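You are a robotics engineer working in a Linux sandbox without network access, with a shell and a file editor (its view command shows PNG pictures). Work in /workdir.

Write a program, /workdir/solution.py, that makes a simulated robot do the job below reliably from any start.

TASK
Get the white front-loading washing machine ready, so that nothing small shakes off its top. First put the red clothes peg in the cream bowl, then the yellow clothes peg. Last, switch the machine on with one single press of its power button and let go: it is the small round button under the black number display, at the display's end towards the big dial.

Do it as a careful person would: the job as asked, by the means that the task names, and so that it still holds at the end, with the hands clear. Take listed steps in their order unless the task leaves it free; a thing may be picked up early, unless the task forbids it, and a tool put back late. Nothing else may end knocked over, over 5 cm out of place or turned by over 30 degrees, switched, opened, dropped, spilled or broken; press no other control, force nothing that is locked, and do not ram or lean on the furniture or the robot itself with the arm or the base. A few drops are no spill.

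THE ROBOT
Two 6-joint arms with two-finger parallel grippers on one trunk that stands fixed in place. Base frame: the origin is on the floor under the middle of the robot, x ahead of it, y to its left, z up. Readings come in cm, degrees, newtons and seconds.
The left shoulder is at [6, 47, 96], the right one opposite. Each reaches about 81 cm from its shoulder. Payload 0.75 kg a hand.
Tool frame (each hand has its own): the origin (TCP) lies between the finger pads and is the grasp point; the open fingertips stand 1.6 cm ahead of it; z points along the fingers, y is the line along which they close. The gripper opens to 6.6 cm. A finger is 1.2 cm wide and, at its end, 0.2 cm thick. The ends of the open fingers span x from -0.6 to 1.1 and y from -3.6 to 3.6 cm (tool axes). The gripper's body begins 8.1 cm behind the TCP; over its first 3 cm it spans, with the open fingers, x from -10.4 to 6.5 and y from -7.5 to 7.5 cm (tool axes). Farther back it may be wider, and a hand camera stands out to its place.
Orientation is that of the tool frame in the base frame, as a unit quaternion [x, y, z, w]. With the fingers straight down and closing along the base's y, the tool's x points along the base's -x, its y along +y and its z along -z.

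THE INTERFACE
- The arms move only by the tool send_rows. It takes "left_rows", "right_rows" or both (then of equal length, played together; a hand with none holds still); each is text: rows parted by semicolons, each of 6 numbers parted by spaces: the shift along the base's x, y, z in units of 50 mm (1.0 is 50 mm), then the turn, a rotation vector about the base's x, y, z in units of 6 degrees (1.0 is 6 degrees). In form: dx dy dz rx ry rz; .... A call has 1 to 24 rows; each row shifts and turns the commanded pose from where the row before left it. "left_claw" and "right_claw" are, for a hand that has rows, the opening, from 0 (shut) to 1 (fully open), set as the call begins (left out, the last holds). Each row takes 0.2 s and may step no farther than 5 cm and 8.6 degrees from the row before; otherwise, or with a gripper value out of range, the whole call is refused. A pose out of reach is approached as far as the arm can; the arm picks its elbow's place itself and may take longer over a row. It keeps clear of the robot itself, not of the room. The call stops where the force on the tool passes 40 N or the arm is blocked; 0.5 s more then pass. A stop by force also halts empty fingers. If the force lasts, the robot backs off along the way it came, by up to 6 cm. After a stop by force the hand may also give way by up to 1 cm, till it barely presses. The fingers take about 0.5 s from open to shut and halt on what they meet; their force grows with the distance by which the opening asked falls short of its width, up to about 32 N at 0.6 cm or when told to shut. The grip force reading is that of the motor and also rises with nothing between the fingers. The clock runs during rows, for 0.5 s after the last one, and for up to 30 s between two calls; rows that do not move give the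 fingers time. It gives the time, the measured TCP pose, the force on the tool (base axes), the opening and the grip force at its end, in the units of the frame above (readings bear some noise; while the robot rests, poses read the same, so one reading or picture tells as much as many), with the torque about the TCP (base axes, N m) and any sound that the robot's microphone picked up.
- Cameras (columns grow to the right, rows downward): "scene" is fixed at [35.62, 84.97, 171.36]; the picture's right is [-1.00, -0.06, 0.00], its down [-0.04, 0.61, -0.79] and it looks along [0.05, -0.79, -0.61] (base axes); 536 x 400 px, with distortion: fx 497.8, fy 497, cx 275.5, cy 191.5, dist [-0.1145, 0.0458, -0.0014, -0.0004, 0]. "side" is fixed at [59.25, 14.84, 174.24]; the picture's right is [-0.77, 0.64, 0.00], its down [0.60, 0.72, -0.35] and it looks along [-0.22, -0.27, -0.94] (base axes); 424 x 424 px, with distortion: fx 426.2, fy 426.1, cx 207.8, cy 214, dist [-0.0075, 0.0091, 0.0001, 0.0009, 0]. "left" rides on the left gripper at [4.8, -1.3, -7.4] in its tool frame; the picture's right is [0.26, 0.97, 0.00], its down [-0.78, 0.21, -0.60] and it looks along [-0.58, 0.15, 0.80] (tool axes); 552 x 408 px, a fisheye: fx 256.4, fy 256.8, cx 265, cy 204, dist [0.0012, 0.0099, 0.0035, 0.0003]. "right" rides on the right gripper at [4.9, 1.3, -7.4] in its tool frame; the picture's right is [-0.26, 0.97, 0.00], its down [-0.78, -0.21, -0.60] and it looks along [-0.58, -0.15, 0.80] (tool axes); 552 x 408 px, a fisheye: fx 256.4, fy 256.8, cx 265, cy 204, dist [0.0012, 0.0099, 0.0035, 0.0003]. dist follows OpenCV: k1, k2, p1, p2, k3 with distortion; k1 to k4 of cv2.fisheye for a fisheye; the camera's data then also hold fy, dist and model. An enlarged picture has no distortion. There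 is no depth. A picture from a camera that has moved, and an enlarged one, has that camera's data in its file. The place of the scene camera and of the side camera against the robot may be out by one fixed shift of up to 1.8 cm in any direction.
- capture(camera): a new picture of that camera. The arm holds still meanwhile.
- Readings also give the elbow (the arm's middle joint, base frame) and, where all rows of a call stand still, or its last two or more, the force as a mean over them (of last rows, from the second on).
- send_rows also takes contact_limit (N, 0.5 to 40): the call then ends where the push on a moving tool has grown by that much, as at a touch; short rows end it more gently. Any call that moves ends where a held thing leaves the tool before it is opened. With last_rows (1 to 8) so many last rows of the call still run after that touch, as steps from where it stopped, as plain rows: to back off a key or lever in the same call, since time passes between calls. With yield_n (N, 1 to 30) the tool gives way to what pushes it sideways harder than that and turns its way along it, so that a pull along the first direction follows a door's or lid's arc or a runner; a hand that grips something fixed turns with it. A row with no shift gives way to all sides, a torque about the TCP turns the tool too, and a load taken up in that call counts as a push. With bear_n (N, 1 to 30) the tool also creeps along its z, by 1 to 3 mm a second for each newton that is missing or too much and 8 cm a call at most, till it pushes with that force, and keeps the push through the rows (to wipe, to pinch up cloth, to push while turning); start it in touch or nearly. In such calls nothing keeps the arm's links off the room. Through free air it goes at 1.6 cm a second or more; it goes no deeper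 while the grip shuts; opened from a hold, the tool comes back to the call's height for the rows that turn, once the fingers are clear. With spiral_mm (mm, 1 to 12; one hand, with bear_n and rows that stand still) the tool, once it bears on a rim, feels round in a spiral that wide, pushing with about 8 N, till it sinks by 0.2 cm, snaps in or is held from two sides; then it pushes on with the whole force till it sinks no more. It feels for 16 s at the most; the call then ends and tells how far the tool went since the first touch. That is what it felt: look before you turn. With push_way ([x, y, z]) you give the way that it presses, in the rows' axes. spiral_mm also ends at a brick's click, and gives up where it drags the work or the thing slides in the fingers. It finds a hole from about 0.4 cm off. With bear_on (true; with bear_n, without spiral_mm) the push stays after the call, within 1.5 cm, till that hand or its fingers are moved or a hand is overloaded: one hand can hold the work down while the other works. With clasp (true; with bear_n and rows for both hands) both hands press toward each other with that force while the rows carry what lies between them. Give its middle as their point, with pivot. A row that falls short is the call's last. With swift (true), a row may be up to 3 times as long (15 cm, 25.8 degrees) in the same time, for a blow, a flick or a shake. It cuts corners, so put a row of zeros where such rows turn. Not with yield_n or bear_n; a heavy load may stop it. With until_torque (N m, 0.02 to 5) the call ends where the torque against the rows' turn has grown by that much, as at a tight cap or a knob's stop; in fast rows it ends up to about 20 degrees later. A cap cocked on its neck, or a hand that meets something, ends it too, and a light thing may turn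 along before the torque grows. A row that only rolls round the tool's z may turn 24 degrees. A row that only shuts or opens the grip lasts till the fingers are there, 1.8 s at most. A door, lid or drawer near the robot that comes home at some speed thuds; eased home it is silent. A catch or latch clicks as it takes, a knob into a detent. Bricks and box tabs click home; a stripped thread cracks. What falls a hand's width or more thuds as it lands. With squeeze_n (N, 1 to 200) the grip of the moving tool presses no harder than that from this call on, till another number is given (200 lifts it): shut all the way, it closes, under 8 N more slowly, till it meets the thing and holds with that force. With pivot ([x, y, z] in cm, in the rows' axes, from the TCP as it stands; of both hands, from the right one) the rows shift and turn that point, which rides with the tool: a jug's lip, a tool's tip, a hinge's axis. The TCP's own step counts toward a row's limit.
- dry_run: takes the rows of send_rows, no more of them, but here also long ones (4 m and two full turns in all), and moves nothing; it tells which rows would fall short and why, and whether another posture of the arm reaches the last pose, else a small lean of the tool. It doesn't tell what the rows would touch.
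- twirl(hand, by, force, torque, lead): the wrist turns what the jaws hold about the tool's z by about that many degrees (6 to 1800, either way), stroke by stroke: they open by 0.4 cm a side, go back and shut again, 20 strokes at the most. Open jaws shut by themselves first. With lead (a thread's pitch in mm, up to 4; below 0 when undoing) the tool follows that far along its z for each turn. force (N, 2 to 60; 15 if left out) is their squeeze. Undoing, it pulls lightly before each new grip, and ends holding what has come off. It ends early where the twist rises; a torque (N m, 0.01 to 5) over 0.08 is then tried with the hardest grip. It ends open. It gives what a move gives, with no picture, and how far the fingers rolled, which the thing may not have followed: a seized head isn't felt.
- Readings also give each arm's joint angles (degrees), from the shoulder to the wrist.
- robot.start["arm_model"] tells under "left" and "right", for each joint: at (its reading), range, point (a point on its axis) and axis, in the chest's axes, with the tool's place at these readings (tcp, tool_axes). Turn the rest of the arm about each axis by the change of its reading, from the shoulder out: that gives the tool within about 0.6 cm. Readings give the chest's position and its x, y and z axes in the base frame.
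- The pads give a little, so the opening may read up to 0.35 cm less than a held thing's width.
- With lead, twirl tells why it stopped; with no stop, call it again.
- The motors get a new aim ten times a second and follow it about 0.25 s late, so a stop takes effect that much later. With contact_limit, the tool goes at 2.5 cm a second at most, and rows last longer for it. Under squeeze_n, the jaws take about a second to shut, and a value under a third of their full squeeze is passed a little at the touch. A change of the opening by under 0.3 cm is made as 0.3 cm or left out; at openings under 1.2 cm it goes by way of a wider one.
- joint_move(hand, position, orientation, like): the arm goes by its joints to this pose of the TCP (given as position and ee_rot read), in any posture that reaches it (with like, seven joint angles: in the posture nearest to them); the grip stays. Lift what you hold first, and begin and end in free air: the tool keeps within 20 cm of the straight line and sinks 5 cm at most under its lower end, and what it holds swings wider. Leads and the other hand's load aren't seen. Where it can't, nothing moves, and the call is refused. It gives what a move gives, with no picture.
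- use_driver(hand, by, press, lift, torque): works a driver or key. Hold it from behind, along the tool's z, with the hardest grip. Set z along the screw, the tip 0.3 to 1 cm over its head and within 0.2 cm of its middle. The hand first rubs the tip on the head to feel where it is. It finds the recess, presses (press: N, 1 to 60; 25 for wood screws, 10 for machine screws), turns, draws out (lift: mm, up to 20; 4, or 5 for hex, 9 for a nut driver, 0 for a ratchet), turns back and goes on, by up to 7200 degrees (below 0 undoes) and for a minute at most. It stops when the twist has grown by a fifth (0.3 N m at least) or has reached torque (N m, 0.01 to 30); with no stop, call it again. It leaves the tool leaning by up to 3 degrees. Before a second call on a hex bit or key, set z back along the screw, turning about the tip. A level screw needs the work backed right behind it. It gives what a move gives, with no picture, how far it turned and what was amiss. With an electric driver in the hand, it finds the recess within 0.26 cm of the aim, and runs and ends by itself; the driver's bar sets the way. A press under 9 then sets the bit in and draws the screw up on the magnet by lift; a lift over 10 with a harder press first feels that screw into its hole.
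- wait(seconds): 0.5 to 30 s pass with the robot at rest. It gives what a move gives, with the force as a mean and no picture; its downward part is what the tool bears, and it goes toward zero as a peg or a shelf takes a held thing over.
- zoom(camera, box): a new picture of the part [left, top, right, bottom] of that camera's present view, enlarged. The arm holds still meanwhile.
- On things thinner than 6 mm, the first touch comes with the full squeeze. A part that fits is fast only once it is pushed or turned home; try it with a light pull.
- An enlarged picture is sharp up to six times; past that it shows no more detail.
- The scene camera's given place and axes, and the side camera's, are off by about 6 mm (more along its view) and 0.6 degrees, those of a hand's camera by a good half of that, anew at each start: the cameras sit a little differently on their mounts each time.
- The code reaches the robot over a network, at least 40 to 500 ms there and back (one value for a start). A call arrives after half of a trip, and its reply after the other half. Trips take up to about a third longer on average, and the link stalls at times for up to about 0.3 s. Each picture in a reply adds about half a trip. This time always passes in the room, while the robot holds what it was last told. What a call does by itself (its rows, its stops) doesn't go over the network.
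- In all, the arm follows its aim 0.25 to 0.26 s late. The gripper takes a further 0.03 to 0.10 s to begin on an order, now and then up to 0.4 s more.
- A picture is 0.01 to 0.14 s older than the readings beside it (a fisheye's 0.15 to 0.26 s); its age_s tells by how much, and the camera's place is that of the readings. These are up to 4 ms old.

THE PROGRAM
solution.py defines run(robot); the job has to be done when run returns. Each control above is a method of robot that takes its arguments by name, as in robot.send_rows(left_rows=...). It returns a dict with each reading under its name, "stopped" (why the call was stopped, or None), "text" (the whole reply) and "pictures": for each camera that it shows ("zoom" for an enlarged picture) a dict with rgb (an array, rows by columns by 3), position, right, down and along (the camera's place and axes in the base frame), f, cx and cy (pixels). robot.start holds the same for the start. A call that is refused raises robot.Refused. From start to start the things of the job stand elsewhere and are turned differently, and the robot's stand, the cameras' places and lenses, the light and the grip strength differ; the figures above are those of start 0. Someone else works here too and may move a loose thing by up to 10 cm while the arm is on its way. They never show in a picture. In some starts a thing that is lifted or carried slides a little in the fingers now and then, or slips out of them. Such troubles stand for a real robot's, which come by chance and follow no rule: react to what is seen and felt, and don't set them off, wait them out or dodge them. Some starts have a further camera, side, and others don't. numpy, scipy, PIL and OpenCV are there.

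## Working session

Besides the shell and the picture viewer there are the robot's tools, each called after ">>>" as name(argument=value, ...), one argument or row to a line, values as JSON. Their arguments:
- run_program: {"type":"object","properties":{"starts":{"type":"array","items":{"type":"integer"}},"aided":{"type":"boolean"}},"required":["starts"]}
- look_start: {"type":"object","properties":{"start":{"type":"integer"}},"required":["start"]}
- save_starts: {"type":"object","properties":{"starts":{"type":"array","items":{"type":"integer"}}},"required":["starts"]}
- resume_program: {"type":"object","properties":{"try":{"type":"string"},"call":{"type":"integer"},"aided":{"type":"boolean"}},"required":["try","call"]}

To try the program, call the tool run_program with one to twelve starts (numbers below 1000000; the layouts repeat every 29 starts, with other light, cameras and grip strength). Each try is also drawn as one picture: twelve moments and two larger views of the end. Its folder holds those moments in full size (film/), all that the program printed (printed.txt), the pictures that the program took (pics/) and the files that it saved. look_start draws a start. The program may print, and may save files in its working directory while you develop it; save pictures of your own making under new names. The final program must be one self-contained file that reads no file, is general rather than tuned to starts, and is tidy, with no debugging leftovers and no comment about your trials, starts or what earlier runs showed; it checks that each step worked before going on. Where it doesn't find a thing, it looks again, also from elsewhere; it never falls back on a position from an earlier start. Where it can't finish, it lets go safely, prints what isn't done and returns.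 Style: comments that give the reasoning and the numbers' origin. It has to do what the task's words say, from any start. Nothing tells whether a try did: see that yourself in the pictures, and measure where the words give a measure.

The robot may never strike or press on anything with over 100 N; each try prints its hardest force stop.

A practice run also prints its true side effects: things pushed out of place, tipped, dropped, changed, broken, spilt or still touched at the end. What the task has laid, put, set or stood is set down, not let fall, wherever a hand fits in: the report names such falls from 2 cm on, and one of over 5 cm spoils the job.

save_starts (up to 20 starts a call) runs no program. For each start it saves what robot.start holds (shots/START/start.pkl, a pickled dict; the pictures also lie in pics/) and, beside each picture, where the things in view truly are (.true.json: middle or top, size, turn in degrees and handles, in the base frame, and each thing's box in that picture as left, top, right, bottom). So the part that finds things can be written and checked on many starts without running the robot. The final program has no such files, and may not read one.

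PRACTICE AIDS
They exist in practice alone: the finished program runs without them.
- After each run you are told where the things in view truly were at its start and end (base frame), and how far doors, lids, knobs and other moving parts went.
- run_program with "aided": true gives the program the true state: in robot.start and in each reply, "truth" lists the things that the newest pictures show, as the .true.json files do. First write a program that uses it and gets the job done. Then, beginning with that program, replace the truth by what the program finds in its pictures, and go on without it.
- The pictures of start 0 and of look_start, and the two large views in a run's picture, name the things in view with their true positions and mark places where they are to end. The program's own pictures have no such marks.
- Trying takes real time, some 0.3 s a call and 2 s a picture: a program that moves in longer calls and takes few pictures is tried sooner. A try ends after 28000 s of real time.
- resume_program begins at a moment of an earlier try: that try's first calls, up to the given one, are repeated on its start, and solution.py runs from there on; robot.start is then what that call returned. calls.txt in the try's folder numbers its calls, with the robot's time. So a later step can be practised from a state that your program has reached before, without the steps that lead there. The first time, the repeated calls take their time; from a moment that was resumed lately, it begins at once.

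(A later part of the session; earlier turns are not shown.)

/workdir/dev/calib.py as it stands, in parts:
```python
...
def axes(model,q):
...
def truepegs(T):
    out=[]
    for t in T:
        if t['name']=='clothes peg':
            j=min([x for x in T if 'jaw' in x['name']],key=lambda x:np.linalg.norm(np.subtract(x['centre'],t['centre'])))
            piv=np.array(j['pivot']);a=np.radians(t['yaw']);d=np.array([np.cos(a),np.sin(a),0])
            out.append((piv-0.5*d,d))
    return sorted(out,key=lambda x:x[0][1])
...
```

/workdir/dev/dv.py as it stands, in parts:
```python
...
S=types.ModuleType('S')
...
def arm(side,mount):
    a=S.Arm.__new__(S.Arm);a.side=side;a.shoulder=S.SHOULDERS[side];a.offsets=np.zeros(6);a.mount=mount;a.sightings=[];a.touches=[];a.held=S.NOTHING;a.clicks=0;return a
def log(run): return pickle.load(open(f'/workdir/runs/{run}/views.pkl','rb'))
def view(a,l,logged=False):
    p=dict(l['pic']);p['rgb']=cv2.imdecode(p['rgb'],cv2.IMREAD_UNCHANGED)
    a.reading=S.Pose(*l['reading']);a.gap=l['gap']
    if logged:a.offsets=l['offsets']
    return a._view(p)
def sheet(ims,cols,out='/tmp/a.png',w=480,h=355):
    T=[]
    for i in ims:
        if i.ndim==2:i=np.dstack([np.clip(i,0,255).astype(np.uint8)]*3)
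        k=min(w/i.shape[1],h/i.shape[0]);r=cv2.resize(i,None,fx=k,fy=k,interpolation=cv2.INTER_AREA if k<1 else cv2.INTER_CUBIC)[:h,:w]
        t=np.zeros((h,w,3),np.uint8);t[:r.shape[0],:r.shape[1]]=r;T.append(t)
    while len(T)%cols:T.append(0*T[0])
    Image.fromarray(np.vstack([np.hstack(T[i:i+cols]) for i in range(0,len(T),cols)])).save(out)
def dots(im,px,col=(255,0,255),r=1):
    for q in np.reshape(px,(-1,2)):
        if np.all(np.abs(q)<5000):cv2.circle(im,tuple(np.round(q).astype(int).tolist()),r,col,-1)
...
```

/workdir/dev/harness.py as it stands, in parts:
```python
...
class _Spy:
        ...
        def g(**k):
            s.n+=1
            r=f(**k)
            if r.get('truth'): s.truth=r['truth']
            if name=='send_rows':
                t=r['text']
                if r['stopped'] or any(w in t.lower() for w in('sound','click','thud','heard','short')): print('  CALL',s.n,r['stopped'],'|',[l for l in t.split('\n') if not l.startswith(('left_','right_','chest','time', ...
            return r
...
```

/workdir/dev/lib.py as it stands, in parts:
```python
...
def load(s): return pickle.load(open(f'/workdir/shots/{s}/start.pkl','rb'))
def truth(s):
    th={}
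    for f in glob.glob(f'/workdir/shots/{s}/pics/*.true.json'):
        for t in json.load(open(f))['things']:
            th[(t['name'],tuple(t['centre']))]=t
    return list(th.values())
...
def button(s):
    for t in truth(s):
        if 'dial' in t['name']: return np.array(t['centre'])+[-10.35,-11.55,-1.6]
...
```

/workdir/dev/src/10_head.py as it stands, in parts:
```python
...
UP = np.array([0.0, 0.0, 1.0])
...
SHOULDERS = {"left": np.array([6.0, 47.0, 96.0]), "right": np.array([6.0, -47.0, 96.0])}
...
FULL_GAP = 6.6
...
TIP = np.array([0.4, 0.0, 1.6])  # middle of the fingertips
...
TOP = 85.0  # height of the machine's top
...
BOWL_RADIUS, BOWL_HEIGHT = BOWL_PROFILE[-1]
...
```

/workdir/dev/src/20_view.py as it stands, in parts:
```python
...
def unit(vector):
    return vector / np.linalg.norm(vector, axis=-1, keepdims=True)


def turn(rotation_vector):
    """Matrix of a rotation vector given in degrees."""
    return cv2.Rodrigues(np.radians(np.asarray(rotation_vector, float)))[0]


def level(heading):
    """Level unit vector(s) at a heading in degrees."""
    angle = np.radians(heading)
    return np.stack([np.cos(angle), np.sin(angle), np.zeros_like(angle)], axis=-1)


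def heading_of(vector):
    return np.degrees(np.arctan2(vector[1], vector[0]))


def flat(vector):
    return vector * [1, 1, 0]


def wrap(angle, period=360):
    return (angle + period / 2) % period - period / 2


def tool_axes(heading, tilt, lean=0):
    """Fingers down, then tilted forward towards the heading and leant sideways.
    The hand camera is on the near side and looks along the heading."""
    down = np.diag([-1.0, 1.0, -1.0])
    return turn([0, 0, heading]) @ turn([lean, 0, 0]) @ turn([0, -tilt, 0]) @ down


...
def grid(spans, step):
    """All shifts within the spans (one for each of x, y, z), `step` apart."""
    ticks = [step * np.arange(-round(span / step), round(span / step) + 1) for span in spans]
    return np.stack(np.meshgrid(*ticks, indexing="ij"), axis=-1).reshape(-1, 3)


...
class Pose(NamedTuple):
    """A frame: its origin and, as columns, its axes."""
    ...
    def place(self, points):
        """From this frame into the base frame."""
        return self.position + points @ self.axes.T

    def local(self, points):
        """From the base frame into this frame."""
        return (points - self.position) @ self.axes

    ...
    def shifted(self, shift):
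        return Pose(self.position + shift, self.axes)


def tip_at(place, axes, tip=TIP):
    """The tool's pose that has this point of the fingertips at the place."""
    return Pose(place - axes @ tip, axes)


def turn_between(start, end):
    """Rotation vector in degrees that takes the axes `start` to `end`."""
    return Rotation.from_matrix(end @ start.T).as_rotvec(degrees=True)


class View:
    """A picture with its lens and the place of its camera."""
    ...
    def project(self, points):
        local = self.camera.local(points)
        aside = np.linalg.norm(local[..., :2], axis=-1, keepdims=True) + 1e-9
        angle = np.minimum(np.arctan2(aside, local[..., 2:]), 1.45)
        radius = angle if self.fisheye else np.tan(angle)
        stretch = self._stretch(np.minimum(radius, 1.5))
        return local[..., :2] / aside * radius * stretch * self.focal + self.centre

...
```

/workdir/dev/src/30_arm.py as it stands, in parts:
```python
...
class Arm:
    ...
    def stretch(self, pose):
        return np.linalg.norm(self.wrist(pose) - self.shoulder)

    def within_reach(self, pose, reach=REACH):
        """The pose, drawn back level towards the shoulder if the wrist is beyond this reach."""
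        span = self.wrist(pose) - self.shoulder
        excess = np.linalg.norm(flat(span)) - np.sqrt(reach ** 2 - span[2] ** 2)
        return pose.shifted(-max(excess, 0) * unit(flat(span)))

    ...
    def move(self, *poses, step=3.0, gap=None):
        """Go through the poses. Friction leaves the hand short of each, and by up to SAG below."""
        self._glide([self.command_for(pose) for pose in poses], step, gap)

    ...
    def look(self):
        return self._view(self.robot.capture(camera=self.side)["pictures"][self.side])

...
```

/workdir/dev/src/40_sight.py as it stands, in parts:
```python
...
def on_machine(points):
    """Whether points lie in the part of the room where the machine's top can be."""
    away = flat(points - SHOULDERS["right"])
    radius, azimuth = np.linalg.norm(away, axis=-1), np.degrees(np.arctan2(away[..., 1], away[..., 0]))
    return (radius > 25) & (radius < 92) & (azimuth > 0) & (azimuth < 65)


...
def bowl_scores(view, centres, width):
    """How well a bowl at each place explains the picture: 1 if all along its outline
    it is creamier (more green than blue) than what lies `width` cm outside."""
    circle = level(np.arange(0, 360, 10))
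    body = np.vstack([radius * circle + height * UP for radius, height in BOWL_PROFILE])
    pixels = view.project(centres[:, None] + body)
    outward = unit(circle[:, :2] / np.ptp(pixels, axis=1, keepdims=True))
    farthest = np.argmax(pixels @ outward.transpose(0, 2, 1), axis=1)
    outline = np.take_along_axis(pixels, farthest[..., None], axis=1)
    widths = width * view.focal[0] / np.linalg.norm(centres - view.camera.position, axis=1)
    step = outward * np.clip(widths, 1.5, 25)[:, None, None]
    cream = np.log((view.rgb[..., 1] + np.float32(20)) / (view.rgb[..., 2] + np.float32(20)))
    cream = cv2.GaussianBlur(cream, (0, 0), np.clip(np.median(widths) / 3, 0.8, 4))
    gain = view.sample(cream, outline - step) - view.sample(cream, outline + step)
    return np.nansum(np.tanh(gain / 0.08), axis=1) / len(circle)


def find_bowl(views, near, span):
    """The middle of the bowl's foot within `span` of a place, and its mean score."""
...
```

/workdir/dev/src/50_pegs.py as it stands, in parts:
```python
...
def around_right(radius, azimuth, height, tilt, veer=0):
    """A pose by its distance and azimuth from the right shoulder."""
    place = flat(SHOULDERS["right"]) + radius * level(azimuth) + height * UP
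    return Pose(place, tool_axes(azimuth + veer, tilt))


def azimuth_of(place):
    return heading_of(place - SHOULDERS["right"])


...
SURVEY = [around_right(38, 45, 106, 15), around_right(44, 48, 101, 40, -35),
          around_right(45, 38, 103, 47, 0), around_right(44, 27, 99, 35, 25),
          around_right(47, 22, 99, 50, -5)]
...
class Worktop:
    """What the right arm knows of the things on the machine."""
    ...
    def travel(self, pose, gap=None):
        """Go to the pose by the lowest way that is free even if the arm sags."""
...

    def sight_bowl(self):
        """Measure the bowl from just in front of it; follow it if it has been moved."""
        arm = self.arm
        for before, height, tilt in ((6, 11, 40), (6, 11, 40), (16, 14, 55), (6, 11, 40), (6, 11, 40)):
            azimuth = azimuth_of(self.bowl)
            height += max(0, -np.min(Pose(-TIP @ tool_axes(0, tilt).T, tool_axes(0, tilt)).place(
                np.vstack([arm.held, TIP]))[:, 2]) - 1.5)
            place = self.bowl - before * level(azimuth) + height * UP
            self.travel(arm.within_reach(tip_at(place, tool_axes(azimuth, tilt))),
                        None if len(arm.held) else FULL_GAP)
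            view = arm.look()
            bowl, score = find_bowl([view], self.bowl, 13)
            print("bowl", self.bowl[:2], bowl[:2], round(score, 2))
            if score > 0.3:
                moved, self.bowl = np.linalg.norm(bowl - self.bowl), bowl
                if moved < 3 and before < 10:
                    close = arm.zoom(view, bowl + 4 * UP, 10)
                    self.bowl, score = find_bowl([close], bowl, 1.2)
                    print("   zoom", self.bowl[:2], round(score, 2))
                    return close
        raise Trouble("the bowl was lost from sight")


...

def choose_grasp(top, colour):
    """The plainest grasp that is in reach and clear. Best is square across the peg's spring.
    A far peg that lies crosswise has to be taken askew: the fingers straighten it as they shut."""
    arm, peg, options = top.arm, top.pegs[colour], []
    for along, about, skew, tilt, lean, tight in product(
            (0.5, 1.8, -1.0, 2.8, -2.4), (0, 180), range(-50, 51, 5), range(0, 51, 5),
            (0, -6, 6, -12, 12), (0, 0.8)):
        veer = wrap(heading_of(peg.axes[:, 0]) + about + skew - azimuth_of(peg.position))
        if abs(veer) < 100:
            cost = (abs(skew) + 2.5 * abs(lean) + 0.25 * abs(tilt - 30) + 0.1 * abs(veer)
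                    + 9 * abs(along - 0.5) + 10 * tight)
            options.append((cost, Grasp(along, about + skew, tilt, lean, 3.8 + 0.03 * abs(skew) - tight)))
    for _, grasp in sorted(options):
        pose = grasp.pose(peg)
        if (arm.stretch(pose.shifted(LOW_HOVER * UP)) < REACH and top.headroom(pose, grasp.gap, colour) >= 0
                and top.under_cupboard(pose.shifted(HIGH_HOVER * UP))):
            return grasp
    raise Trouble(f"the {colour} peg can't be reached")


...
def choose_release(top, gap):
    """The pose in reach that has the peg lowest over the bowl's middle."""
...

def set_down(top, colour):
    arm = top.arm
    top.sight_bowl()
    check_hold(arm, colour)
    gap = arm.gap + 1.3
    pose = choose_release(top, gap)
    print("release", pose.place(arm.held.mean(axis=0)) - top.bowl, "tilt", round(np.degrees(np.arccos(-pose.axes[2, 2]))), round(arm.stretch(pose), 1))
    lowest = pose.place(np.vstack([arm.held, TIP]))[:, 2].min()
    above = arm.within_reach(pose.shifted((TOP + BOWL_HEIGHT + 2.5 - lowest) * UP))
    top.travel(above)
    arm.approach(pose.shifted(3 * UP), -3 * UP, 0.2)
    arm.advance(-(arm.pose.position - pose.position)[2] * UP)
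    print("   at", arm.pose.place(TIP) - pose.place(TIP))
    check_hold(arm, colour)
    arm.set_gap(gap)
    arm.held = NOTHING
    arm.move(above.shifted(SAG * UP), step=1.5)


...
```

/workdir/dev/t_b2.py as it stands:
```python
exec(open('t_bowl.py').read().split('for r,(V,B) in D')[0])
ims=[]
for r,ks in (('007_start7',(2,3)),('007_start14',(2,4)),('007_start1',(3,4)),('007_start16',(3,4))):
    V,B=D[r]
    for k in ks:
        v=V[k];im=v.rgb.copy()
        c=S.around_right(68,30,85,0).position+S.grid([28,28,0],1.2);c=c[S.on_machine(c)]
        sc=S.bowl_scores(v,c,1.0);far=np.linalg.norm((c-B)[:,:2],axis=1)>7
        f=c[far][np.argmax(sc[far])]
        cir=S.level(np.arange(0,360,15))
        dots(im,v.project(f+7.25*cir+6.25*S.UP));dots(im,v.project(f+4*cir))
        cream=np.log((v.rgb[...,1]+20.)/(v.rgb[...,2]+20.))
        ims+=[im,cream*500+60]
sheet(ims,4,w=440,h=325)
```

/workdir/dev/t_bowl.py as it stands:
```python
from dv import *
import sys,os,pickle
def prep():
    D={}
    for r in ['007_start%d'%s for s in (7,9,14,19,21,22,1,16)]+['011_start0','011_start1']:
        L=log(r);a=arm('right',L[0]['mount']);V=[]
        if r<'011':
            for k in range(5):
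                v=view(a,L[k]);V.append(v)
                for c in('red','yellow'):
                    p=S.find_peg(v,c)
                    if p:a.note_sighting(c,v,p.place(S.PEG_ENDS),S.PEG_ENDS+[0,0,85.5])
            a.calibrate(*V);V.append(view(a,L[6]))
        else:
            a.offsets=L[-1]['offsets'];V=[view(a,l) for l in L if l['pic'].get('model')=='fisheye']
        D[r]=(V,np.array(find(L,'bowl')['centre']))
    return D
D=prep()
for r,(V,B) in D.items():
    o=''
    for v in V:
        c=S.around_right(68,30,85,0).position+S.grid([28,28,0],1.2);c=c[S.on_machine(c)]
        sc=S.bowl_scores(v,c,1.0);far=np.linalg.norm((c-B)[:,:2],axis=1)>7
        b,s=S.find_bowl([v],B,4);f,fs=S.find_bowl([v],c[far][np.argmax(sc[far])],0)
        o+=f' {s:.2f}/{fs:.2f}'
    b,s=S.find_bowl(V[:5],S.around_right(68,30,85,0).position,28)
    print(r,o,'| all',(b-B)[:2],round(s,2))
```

View /tmp/a.png

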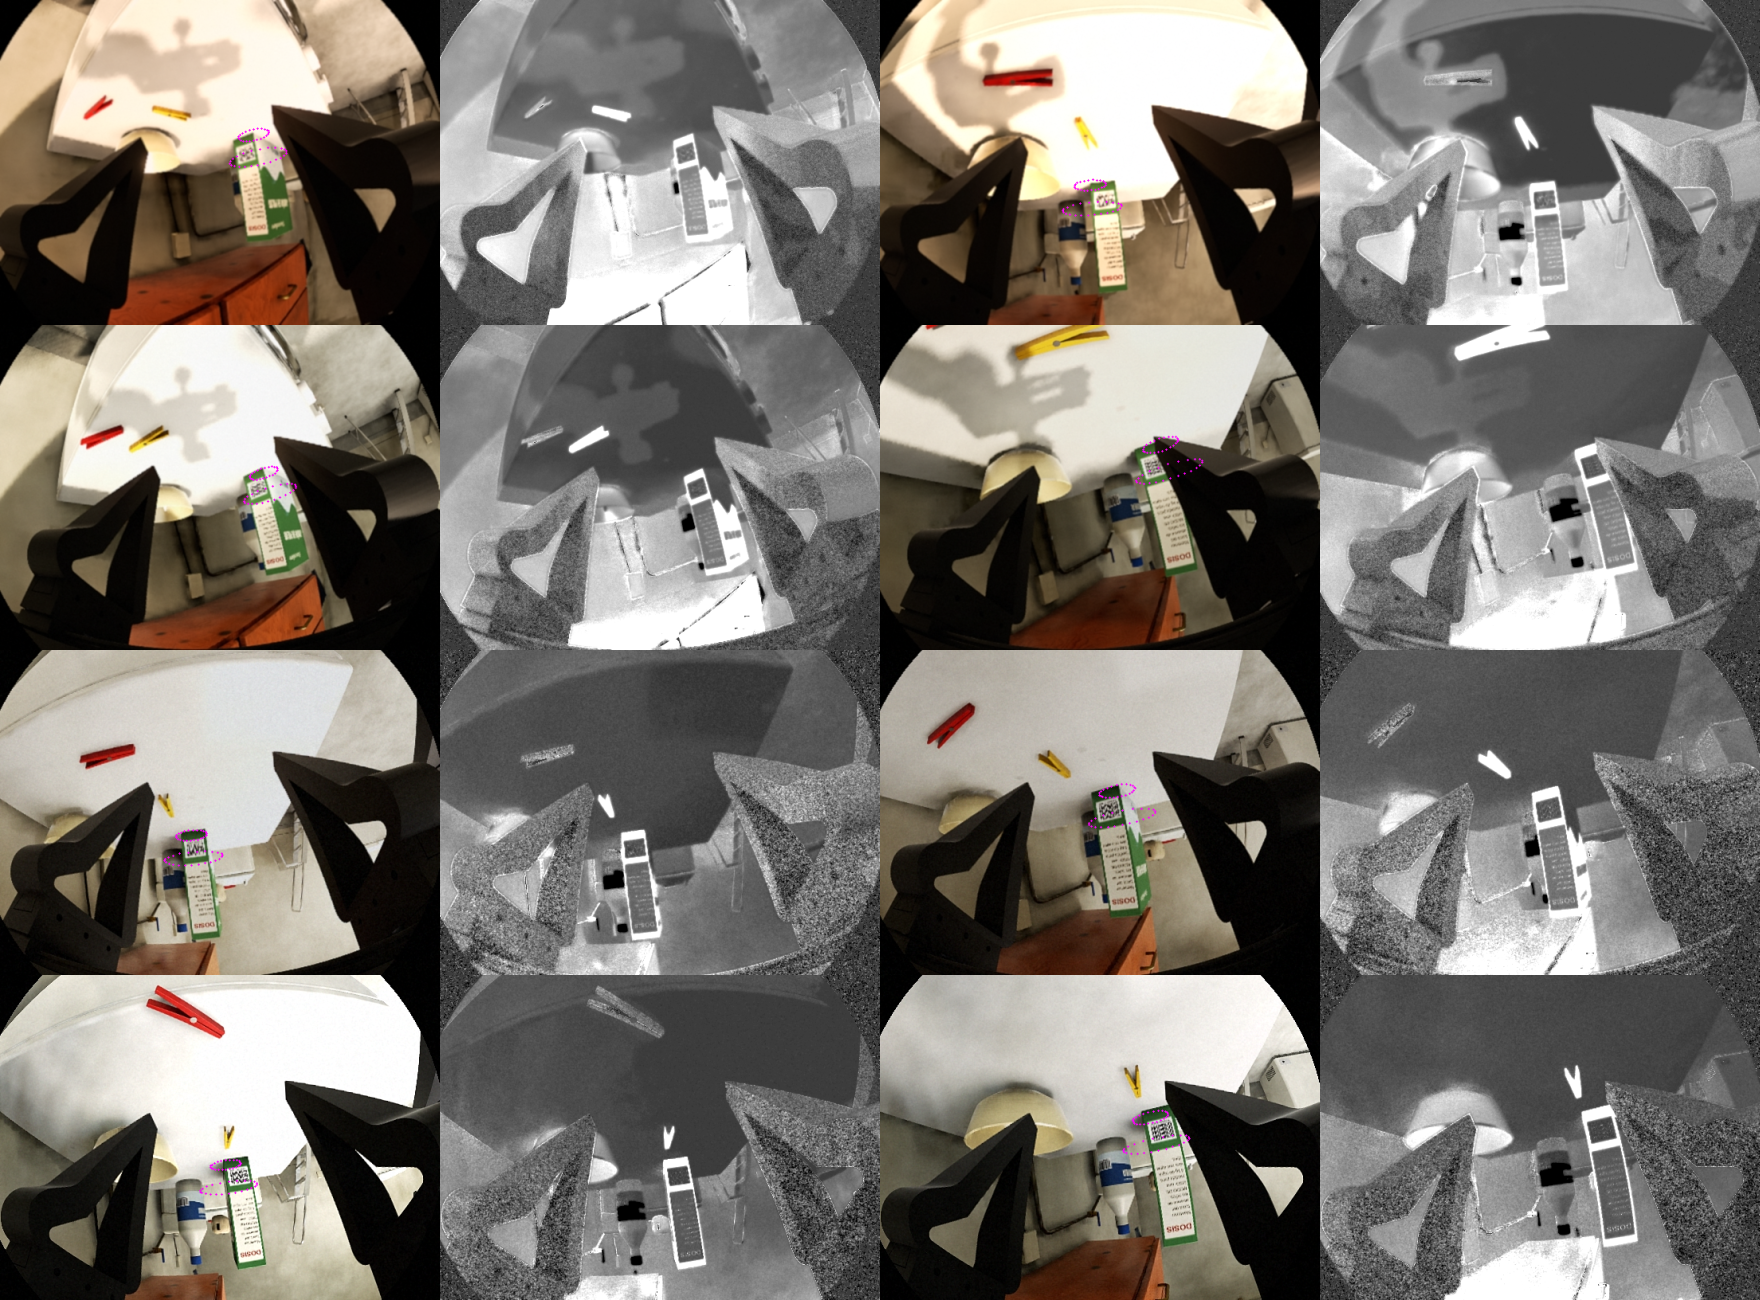

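```bash
cd /workdir/dev; python3 - <<'E'
p='/workdir/dev/src/40_sight.py';s=open(p).read()
s=s.replace("""    cream = np.log((view.rgb[..., 1] + np.float32(20)) / (view.rgb[..., 2] + np.float32(20)))
""","""    red, green, blue = np.moveaxis(view.rgb.astype(np.float32), 2, 0)
    cream = (np.minimum(green, red - 3 * np.maximum(green - red, 0)) - blue) / np.percentile(green, 90)
""").replace("gain / 0.08","gain / 0.07")
open(p,'w').write(s)
E
python3 t_bowl.py;  python3 t_b2.py
```

```text
007_start7  0.23/0.31 0.70/0.21 0.47/0.22 0.45/0.16 0.52/0.26 0.38/0.23 | all [ 1.74 -1.1 ] 0.46
007_start9  0.46/0.35 0.61/0.38 0.39/0.35 0.61/0.61 0.54/0.46 0.57/0.47 | all [3.04 2.15] 0.48
007_start14  0.01/0.33 0.50/0.31 0.42/0.31 0.22/0.29 0.48/0.41 0.52/0.40 | all [2.49 1.9 ] 0.3
007_start19  0.36/0.43 0.40/0.25 0.42/0.30 0.51/0.42 0.40/0.29 0.51/0.28 | all [1.04 0.9 ] 0.36
007_start21  0.33/0.26 0.50/0.29 0.41/0.34 0.48/0.31 0.49/0.22 0.49/0.32 | all [1.04 0.75] 0.42
007_start22  0.65/0.29 0.83/0.26 0.74/0.32 0.70/0.44 0.75/0.55 0.70/0.55 | all [1.04 0.5 ] 0.72
007_start1  0.00/0.27 0.21/0.29 0.27/0.34 0.05/0.24 0.14/0.26 0.11/0.23 | all [-2.71 40.45] 0.12
007_start16  0.10/0.35 0.63/0.25 0.48/0.32 0.30/0.37 0.49/0.25 0.47/0.44 | all [ 1.69 -0.55] 0.34
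011_start0  0.52/0.27 0.79/0.23 0.79/0.42 0.77/0.38 0.79/0.35 0.81/0.32 0.37/0.25 | all [ 0.44 -0.5 ] 0.73
011_start1  0.00/0.32 0.30/0.35 0.44/0.32 0.16/0.21 0.42/0.34 0.57/0.20 0.09/0.18 0.48/0.28 0.64/0.39 | all [ 1.14 -0.9 ] 0.25
```

View /tmp/a.png

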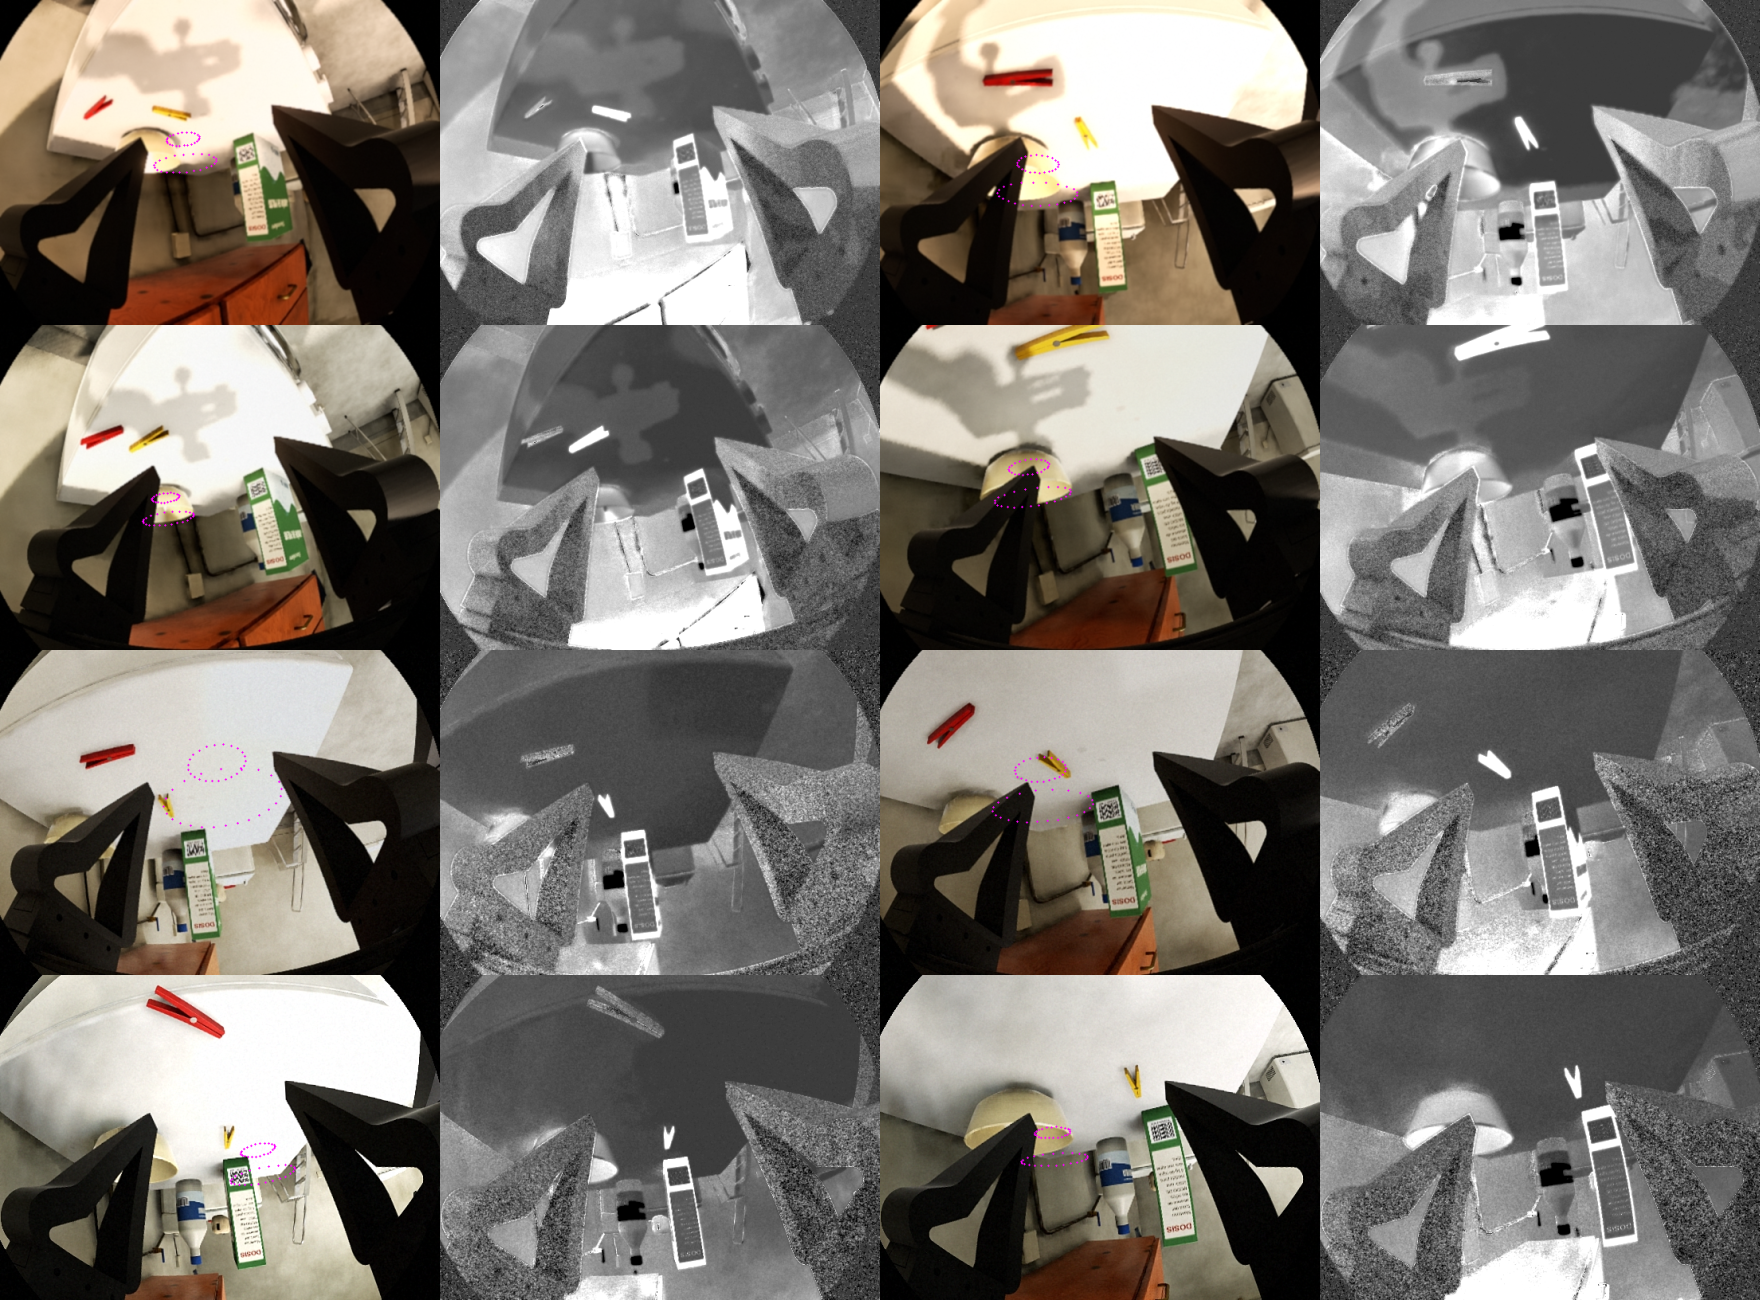

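```bash
cd /workdir/dev; python3 - <<'E'
p='/workdir/dev/src/40_sight.py';s=open(p).read()
s=s.replace("""(np.minimum(green, red - 3 * np.maximum(green - red, 0)) - blue) / np.percentile(green, 90)""","""np.maximum(np.minimum(red, green) - blue, 0) / np.percentile(green, 90)""")
open(p,'w').write(s)
E
python3 t_bowl.py; cat > t_b3.py <<'E'
from dv import *
import lib
ims=[]
for s in range(40):
    st=lib.load(s);T=lib.truth(s);B=np.array([t for t in T if 'bowl' in t['name']][0]['centre'])
    v=S.View(st['pictures']['scene'])
    b,sc=S.find_bowl([v],S.around_right(68,30,85,0).position,28)
    c=S.around_right(68,30,85,0).position+S.grid([28,28,0],1.2);c=c[S.on_machine(c)]
    q=S.bowl_scores(v,c,1.0);far=np.linalg.norm((c-B)[:,:2],axis=1)>8
    print(s,(b-B)[:2],round(sc,2),round(q[far].max(),2),end=' | ' if s%4<3 else '\n')
    if s in(1,7,9,14,18,30):
        im=v.rgb.copy();cir=S.level(np.arange(0,360,15));dots(im,v.project(b+7.25*cir+6.25*S.UP));ims.append(im)
sheet(ims,3)
E
python3 t_b3.py
```

```text
007_start7  0.23/0.30 0.70/0.23 0.47/0.22 0.45/0.32 0.52/0.26 0.38/0.23 | all [ 1.74 -1.1 ] 0.46
007_start9  0.46/0.23 0.62/0.31 0.39/0.29 0.61/0.61 0.54/0.46 0.57/0.47 | all [3.04 2.15] 0.48
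007_start14  0.00/0.20 0.50/0.33 0.42/0.31 0.22/0.24 0.48/0.41 0.52/0.40 | all [2.49 1.9 ] 0.3
007_start19  0.32/0.22 0.40/0.25 0.43/0.27 0.53/0.29 0.45/0.24 0.51/0.28 | all [1.04 0.9 ] 0.39
007_start21  0.33/0.22 0.50/0.32 0.42/0.25 0.48/0.23 0.50/0.21 0.49/0.32 | all [1.04 0.75] 0.42
007_start22  0.65/0.18 0.83/0.26 0.74/0.32 0.70/0.43 0.75/0.54 0.70/0.55 | all [1.04 0.5 ] 0.72
007_start1  0.00/0.16 0.21/0.22 0.27/0.19 0.05/0.23 0.14/0.20 0.11/0.19 | all [-10.01   9.9 ] 0.13
007_start16  0.10/0.18 0.62/0.34 0.48/0.24 0.30/0.24 0.51/0.25 0.47/0.23 | all [ 1.69 -0.55] 0.34
011_start0  0.51/0.15 0.79/0.21 0.78/0.19 0.75/0.25 0.76/0.28 0.78/0.17 0.36/0.19 | all [ 0.44 -0.5 ] 0.71
011_start1  0.00/0.11 0.30/0.17 0.44/0.22 0.16/0.15 0.42/0.34 0.57/0.20 0.09/0.18 0.48/0.29 0.64/0.29 | all [ 1.14 -0.9 ] 0.25
0 [ 1.54 -0.35] 0.5 0.39 | 1 [ 0.34 -0.1 ] 0.62 0.28 | 2 [ 0.54 -1.6 ] 0.45 0.38 | 3 [-0.56  1.2 ] 0.42 0.27
4 [ 1.99 -0.5 ] 0.8 0.33 | 5 [-0.01 -1.95] 0.66 0.39 | 6 [ 0.19 -1.65] 0.51 0.32 | 7 [ 0.44 -1.6 ] 0.88 0.32
8 [-0.96 -2.65] 0.68 0.34 | 9 [ 3.19 -0.15] 0.87 0.37 | 10 [-1.96 -1.95] 0.57 0.34 | 11 [-0.16 -1.7 ] 0.61 0.31
12 [-0.51 -0.75] 0.66 0.31 | 13 [0.39 0.6 ] 0.61 0.4 | 14 [ 1.44 -2.9 ] 0.46 0.44 | 15 [-0.96 -4.75] 0.52 0.47
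16 [-0.06  1.45] 0.75 0.27 | 17 [ 2.29 -6.2 ] 0.26 0.39 | 18 [ 1.39 -3.55] 0.45 0.35 | 19 [0.99 1.05] 0.59 0.27
20 [-0.66 -2.2 ] 0.57 0.33 | 21 [ 1.29 -0.2 ] 0.47 0.4 | 22 [ 1.19 -1.5 ] 0.82 0.33 | 23 [-0.26 -2.75] 0.84 0.31
24 [-0.96 -0.15] 0.59 0.45 | 25 [-0.06  0.9 ] 0.73 0.31 | 26 [ 0.14 -0.2 ] 0.69 0.27 | 27 [0.69 1.4 ] 0.67 0.36
28 [ 2.09 -2.85] 0.45 0.39 | 29 [-0.06 -1.05] 0.94 0.31 | 30 [ 1.69 -2.9 ] 0.61 0.31 | 31 [-0.96 -0.1 ] 0.63 0.29
32 [-0.06 -0.15] 0.81 0.32 | 33 [ 1.09 -2.35] 0.72 0.29 | 34 [-0.16 -1.15] 0.7 0.35 | 35 [ 2.44 -3.15] 0.53 0.31
36 [-1.16 -0.15] 0.58 0.39 | 37 [0.54 0.15] 0.88 0.31 | 38 [-1.06 -0.65] 0.86 0.26 | 39 [0.74 1.65] 0.51 0.45
```

View /tmp/a.png

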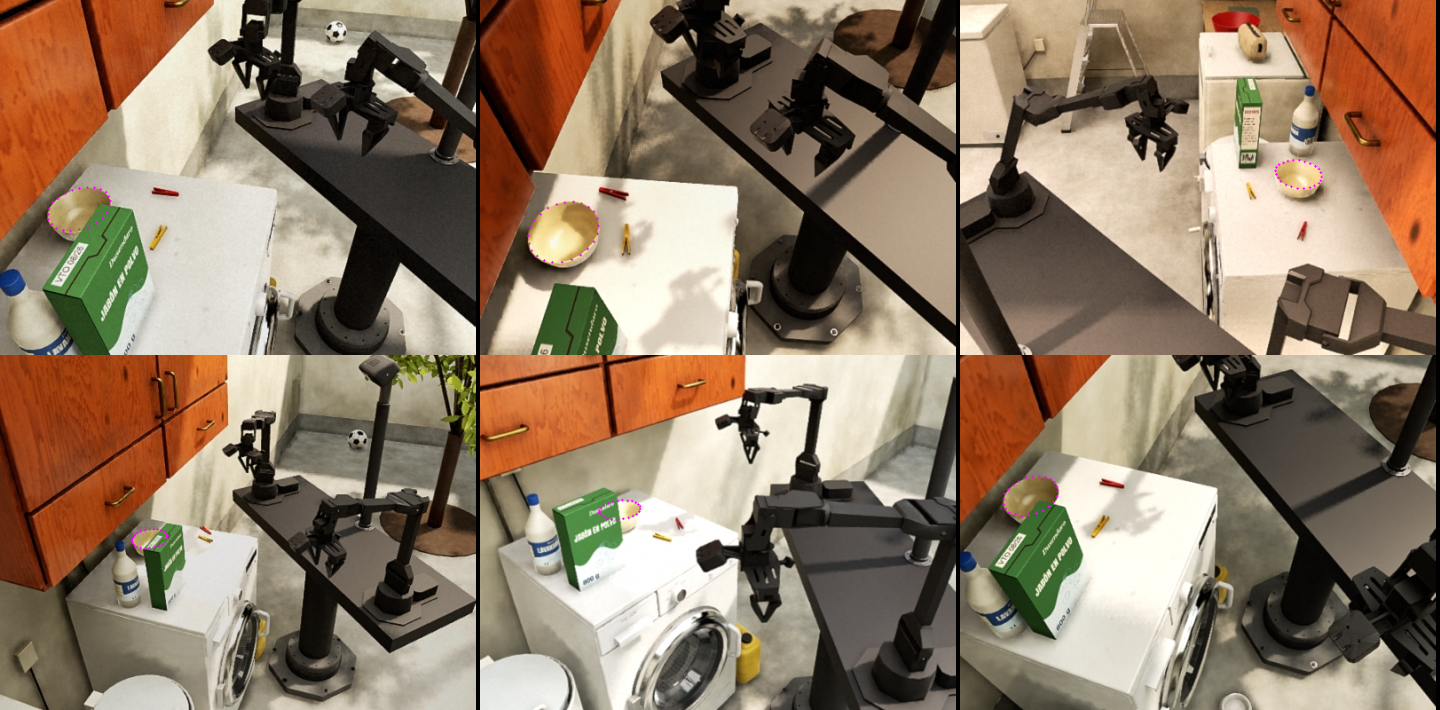

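```bash
cd /workdir/dev
cat > layouts.py <<'E'
from dv import *
import lib
from calib import truepegs
def layout(s):
    T=lib.truth(s)+lib.truth(s+29) if s<11 else lib.truth(s)
    T=list({(t['name'],tuple(t['centre'])):t for t in T}.values())
    B=np.array([t for t in T if 'bowl' in t['name']][0]['centre'])*[1,1,0]+[0,0,85]
    box=[t for t in T if 'powder' in t['name']]
    return B,truepegs(T),box[0] if box else None,lib.button(s)
if __name__=='__main__':
  for s in range(29):
    B,P,box,bt=layout(s);sh=S.SHOULDERS['right']
    pol=lambda p:'R%.0f az%.0f'%(np.linalg.norm((p-sh)[:2]),S.azimuth_of(p))
    print(s,'bowl',pol(B),'|',*[pol(p)+' rel%.0f'%S.wrap(S.heading_of(d)-S.azimuth_of(p)) for p,d in P],'| box',box and (pol(np.array(box['centre'])),box['size'],box['yaw'],((np.array(box['centre'])-bt)@np.c_[lib.U,lib.V]).round(1)))
E
python3 layouts.py
```

```text
0 bowl R71 az32 | R50 az26 rel-3 R62 az43 rel-26 | box ('R87 az44', [17.0, 6.0, 25.0], -135.0, array([ 6.3, 31. ]))
1 bowl R76 az14 | R55 az18 rel117 R67 az27 rel15 R67 az27 rel15 | box None
2 bowl R73 az26 | R51 az23 rel-70 R69 az36 rel174 | box None
3 bowl R74 az20 | R51 az27 rel-25 R64 az36 rel116 | box None
4 bowl R68 az33 | R51 az29 rel9 R51 az29 rel9 R67 az42 rel8 | box ('R87 az43', [17.0, 6.0, 25.0], -135.0, array([11.5, 35.5]))
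5 bowl R71 az21 | R50 az21 rel175 R50 az21 rel-157 | box None
6 bowl R72 az36 | R54 az42 rel-167 R63 az50 rel-42 | box ('R87 az48', [17.0, 6.0, 25.0], -135.0, array([ 4.9, 31. ]))
7 bowl R65 az22 | R50 az22 rel-79 R59 az31 rel-155 | box None
8 bowl R71 az29 | R51 az25 rel-156 R60 az39 rel101 | box None
9 bowl R72 az28 | R69 az39 rel13 R69 az39 rel-19 | box None
10 bowl R73 az25 | R53 az29 rel102 R65 az38 rel-112 | box None
11 bowl R71 az37 | R55 az28 rel-87 R68 az49 rel-107 | box ('R87 az48', [17.0, 6.0, 25.0], -135.0, array([ 4.5, 31. ]))
12 bowl R72 az26 | R49 az22 rel127 R75 az43 rel14 | box None
13 bowl R70 az27 | R51 az32 rel6 R70 az40 rel2 | box None
14 bowl R71 az20 | R46 az26 rel76 R51 az31 rel-93 | box None
15 bowl R75 az24 | R55 az24 rel-151 R67 az35 rel125 | box None
16 bowl R68 az22 | R45 az26 rel67 R68 az36 rel6 | box None
17 bowl R75 az23 | R57 az32 rel-139 R64 az37 rel39 | box None
18 bowl R74 az16 | R55 az22 rel-99 R63 az28 rel117 | box None
19 bowl R68 az35 | R46 az32 rel15 R73 az45 rel-166 | box ('R87 az45', [17.0, 6.0, 25.0], -135.0, array([ 4., 31.]))
20 bowl R72 az32 | R53 az29 rel-127 R73 az43 rel178 | box None
21 bowl R66 az28 | R49 az22 rel84 R68 az40 rel-34 | box ('R81 az43', [17.0, 6.0, 25.0], -135.0, array([11.7, 25.3]))
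22 bowl R74 az31 | R55 az33 rel8 R73 az43 rel-69 | box None
23 bowl R71 az18 | R47 az25 rel141 R64 az35 rel4 | box None
24 bowl R75 az21 | R51 az24 rel-11 R66 az34 rel-35 | box None
25 bowl R73 az37 | R55 az42 rel4 R72 az50 rel119 | box ('R92 az48', [17.0, 6.0, 25.0], -135.0, array([ 4.2, 31. ]))
26 bowl R71 az21 | R47 az29 rel121 R68 az39 rel137 | box None
27 bowl R68 az24 | R46 az23 rel-8 R56 az34 rel151 | box ('R79 az40', [17.0, 6.0, 25.0], -135.0, array([11.7, 28. ]))
28 bowl R63 az37 | R45 az43 rel19 R55 az48 rel162 | box ('R87 az48', [17.0, 6.0, 25.0], -135.0, array([ 4.2, 31. ]))
```

```bash
cd /workdir/dev; cat > kin.py <<'E'
"""kinematic rehearsal of the planning on the true layouts (no pictures)"""
from dv import *
import lib,sys,time
from layouts import layout
from scipy.spatial import cKDTree,ConvexHull,Delaunay
class KArm(S.Arm):
    def __init__(s):
        s.side='right';s.shoulder=S.SHOULDERS['right'];s.offsets=np.zeros(6);s.held=S.NOTHING;s.gap=6.6;s.reading=s.command=S.SURVEY[-1];s.rows=0;s.touches=[];s.sightings=[];s.maxs=0
    def _send(s,poses,gap=None,**o):
        if gap is not None:s.gap=gap
        for p in poses:
            assert np.linalg.norm(p.position-s.command.position)<5 and np.linalg.norm(S.turn_between(s.command.axes,p.axes))<8.6
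            s.command=s.reading=p;s.rows+=1;s.maxs=max(s.maxs,s.stretch(p))
        return True
def carton(c):
    C=np.array([c+u*lib.U+v*lib.V+z*lib.Z for u in(-3,3) for v in(-8.5,8.5) for z in(0,8)]);out=[]
    G=np.stack(np.meshgrid(np.arange(20,110),np.arange(-50,50),[85]),-1).reshape(-1,3);G=G[S.on_machine(G)]
    for p in S.SURVEY:
        e=p.place(np.array([4.9,1.3,-7.4]));Q=e+(C-e)*((85-e[2])/(C[:,2]-e[2]))[:,None]
        out.append(G[Delaunay(Q[:,:2]).find_simplex(G[:,:2])>=0])
    return np.unique(np.vstack(out),axis=0)
def make(s):
    B,P,box,bt=layout(s);Q=[]
    for p,d in P:
        if all(np.linalg.norm(p-q[0])>3 for q in Q):Q.append((p,d))
    Q.sort(key=lambda q:np.linalg.norm(q[0]-S.SHOULDERS['right']))
    names=['red','yellow'] if len(Q)==2 else ['red' if np.linalg.norm(Q[0][0]-S.SHOULDERS['right'])<59 else 'yellow']
    c=np.array(box['centre'])*[1,1,0]+[0,0,85] if box else bt*[1,1,0]+[0,0,85]+5*lib.U+31*lib.V
    a=KArm();t=S.Worktop(a);t.bowl=B;t.pegs={n:S.Pose(p,S.turn([0,0,S.heading_of(d)])) for n,(p,d) in zip(names,Q)}
    K=carton(c);t.carton=cKDTree(K[:,:2]) if len(K) else None
    return a,t
if __name__=='__main__':
  for s in range(29):
    a,t=make(s);o=f'{s} R{np.linalg.norm((t.bowl-a.shoulder)[:2]):.0f}';t0=time.time()
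    for c in list(t.pegs):
        try:
            st='bowl';t.travel(t.bowl_look(6,11,40),6.6)
            st='grasp';g=S.choose_grasp(t,c);peg=t.pegs[c];p=g.pose(peg);o+=f' | {c[0]} a{g.along} sk{S.wrap(g.twist,180):.0f} t{g.tilt} l{g.lean} g{g.gap:.1f}'
            st='hover';t.travel(a.within_reach(S.hover(p,S.HIGH_HOVER)),6.6);a.move(p);a.gap=1.0
            way=S.unit(np.cross(p.axes[:,1],S.UP));way*=np.sign(way@peg.axes[:,0])
            a.held=p.local(S.Pose(S.flat(p.place(S.PINCH))-g.along*way+85.5*S.UP,S.turn([0,0,S.heading_of(way)])).place(S.PEG));del t.pegs[c]
            a.move(p.shifted(4*S.UP));st='bowl2';t.travel(t.bowl_look(6,11,40))
            st='rel';r=S.choose_release(t,2.3);m=r.place(a.held.mean(0))-t.bowl;o+=f' -> h{m[2]:.1f} r{np.hypot(*m[:2]):.1f} t{np.degrees(np.arccos(-r.axes[2,2])):.0f}'
            st='above';ab=S.above_bowl(t,r);t.travel(ab);a.move(r);a.held=S.NOTHING;a.move(ab);t.in_bowl.append(c)
            st='check';t.travel(t.bowl_look(3.5,11,38),6.6)
        except S.Trouble as e:o+=f' !!{st}: {e}';a.held=S.NOTHING;a.move(S.SURVEY[-1])
    print(o,f'({time.time()-t0:.1f}s)')
E
python3 - <<'E'
p='/workdir/dev/src/50_pegs.py';s=open(p).read()
old=s[s.index("            azimuth = azimuth_of(self.bowl)\n"):s.index("            view = arm.look()\n            bowl, score")]
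s=s.replace(old,"            self.travel(self.bowl_look(before, height, tilt), None if len(arm.held) else FULL_GAP)\n")
s=s.replace("    def sight_bowl(self):",'''    def bowl_look(self, before, height, tilt):
        """A pose with the fingertips, or what they hold, so far before the bowl and so high."""
        azimuth = azimuth_of(self.bowl)
        pose = tip_at(self.bowl - before * level(azimuth), tool_axes(azimuth, tilt))
        lowest = pose.place(np.vstack([self.arm.held, TIP]))[:, 2].min()
        return self.arm.within_reach(pose.shifted((TOP + height - lowest) * UP))

    def sight_bowl(self):''')
s=s.replace("def choose_grasp(top, colour):",'''def hover(pose, height):
    """Above a grasp, and so far back that the whole peg is in the picture, clear of the fingers."""
    fingers = pose.axes[:, 2]
    return pose.shifted(height * (UP + 0.75 * flat(fingers) / fingers[2]))


def choose_grasp(top, colour):''')
s=s.replace("def set_down(top, colour):",'''def above_bowl(top, pose):
    """Straight above a pose in the bowl, clear of the rim."""
    lowest = pose.place(np.vstack([top.arm.held, TIP]))[:, 2].min()
    return top.arm.within_reach(pose.shifted((TOP + BOWL_HEIGHT + 2.5 - lowest) * UP))


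def set_down(top, colour):''')
open(p,'w').write(s)
E
python3 kin.py
```

```text
0 R71 | r a0.5 sk0 t30 l0 g3.8 -> h3.6 r0.5 t43 | y a0.5 sk0 t30 l0 g3.8 -> h3.6 r0.5 t43 (0.8s)
1 R76 !!bowl: no free way for the right hand !!bowl: no free way for the right hand (0.1s)
2 R73 | r a0.5 sk0 t30 l0 g3.8 -> h4.9 r0.5 t48 | y a0.5 sk0 t35 l0 g3.8 -> h5.1 r0.5 t48 (0.7s)
3 R74 | r a0.5 sk0 t30 l0 g3.8 -> h4.9 r0.5 t48 | y a0.5 sk5 t40 l0 g3.9 -> h5.3 r0.0 t48 (0.8s)
4 R68 | r a0.5 sk0 t30 l0 g3.8 -> h2.5 r0.0 t30 | y a0.5 sk-5 t30 l-6 g3.1 -> h2.4 r0.0 t30 (0.8s)
5 R71 | r a0.5 sk0 t30 l0 g3.8 -> h4.1 r1.5 t45 (0.4s)
6 R72 | r a0.5 sk0 t30 l0 g3.8 -> h4.5 r1.5 t48 | y a0.5 sk0 t30 l0 g3.8 -> h4.4 r0.5 t48 (0.7s)
7 R65 | r a0.5 sk0 t30 l0 g3.8 -> h1.9 r0.5 t23 !!above: no free way for the right hand | y a0.5 sk0 t20 l0 g3.8 !!bowl2: no free way for the right hand (0.5s)
8 R71 | r a0.5 sk0 t30 l0 g3.8 !!hover: no free way for the right hand | y a0.5 sk5 t40 l0 g3.9 -> h4.1 r1.5 t45 (0.6s)
9 R72 | y a0.5 sk0 t35 l0 g3.8 -> h4.3 r0.5 t48 (0.4s)
10 R73 | r a0.5 sk0 t30 l0 g3.8 -> h5.1 r0.0 t45 | y a0.5 sk-20 t35 l0 g4.4 -> h5.1 r0.0 t45 (0.8s)
11 R71 | r a0.5 sk0 t30 l0 g3.8 -> h3.6 r0.5 t43 | y a0.5 sk-45 t30 l-6 g5.1 -> h3.6 r1.5 t43 (1.0s)
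12 R72 | r a0.5 sk0 t30 l0 g3.8 -> h4.5 r1.5 t48 | y a-1.0 sk0 t50 l0 g3.8 -> h4.4 r1.5 t45 (0.8s)
13 R70 | r a0.5 sk0 t30 l0 g3.8 -> h3.6 r0.5 t43 | y a0.5 sk0 t40 l0 g3.8 -> h3.9 r0.0 t40 (0.8s)Traceback (most recent call last):
  File "/workdir/dev/kin.py", line 34, in <module>
    a,t=make(s);o=f'{s} R{np.linalg.norm((t.bowl-a.shoulder)[:2]):.0f}';t0=time.time()
        ~~~~^^^
  File "/workdir/dev/kin.py", line 28, in make
    c=np.array(box['centre'])*[1,1,0]+[0,0,85] if box else bt*[1,1,0]+[0,0,85]+5*lib.U+31*lib.V
                                                           ~~^~~~~~~~
TypeError: can't multiply sequence by non-int of type 'NoneType'
```

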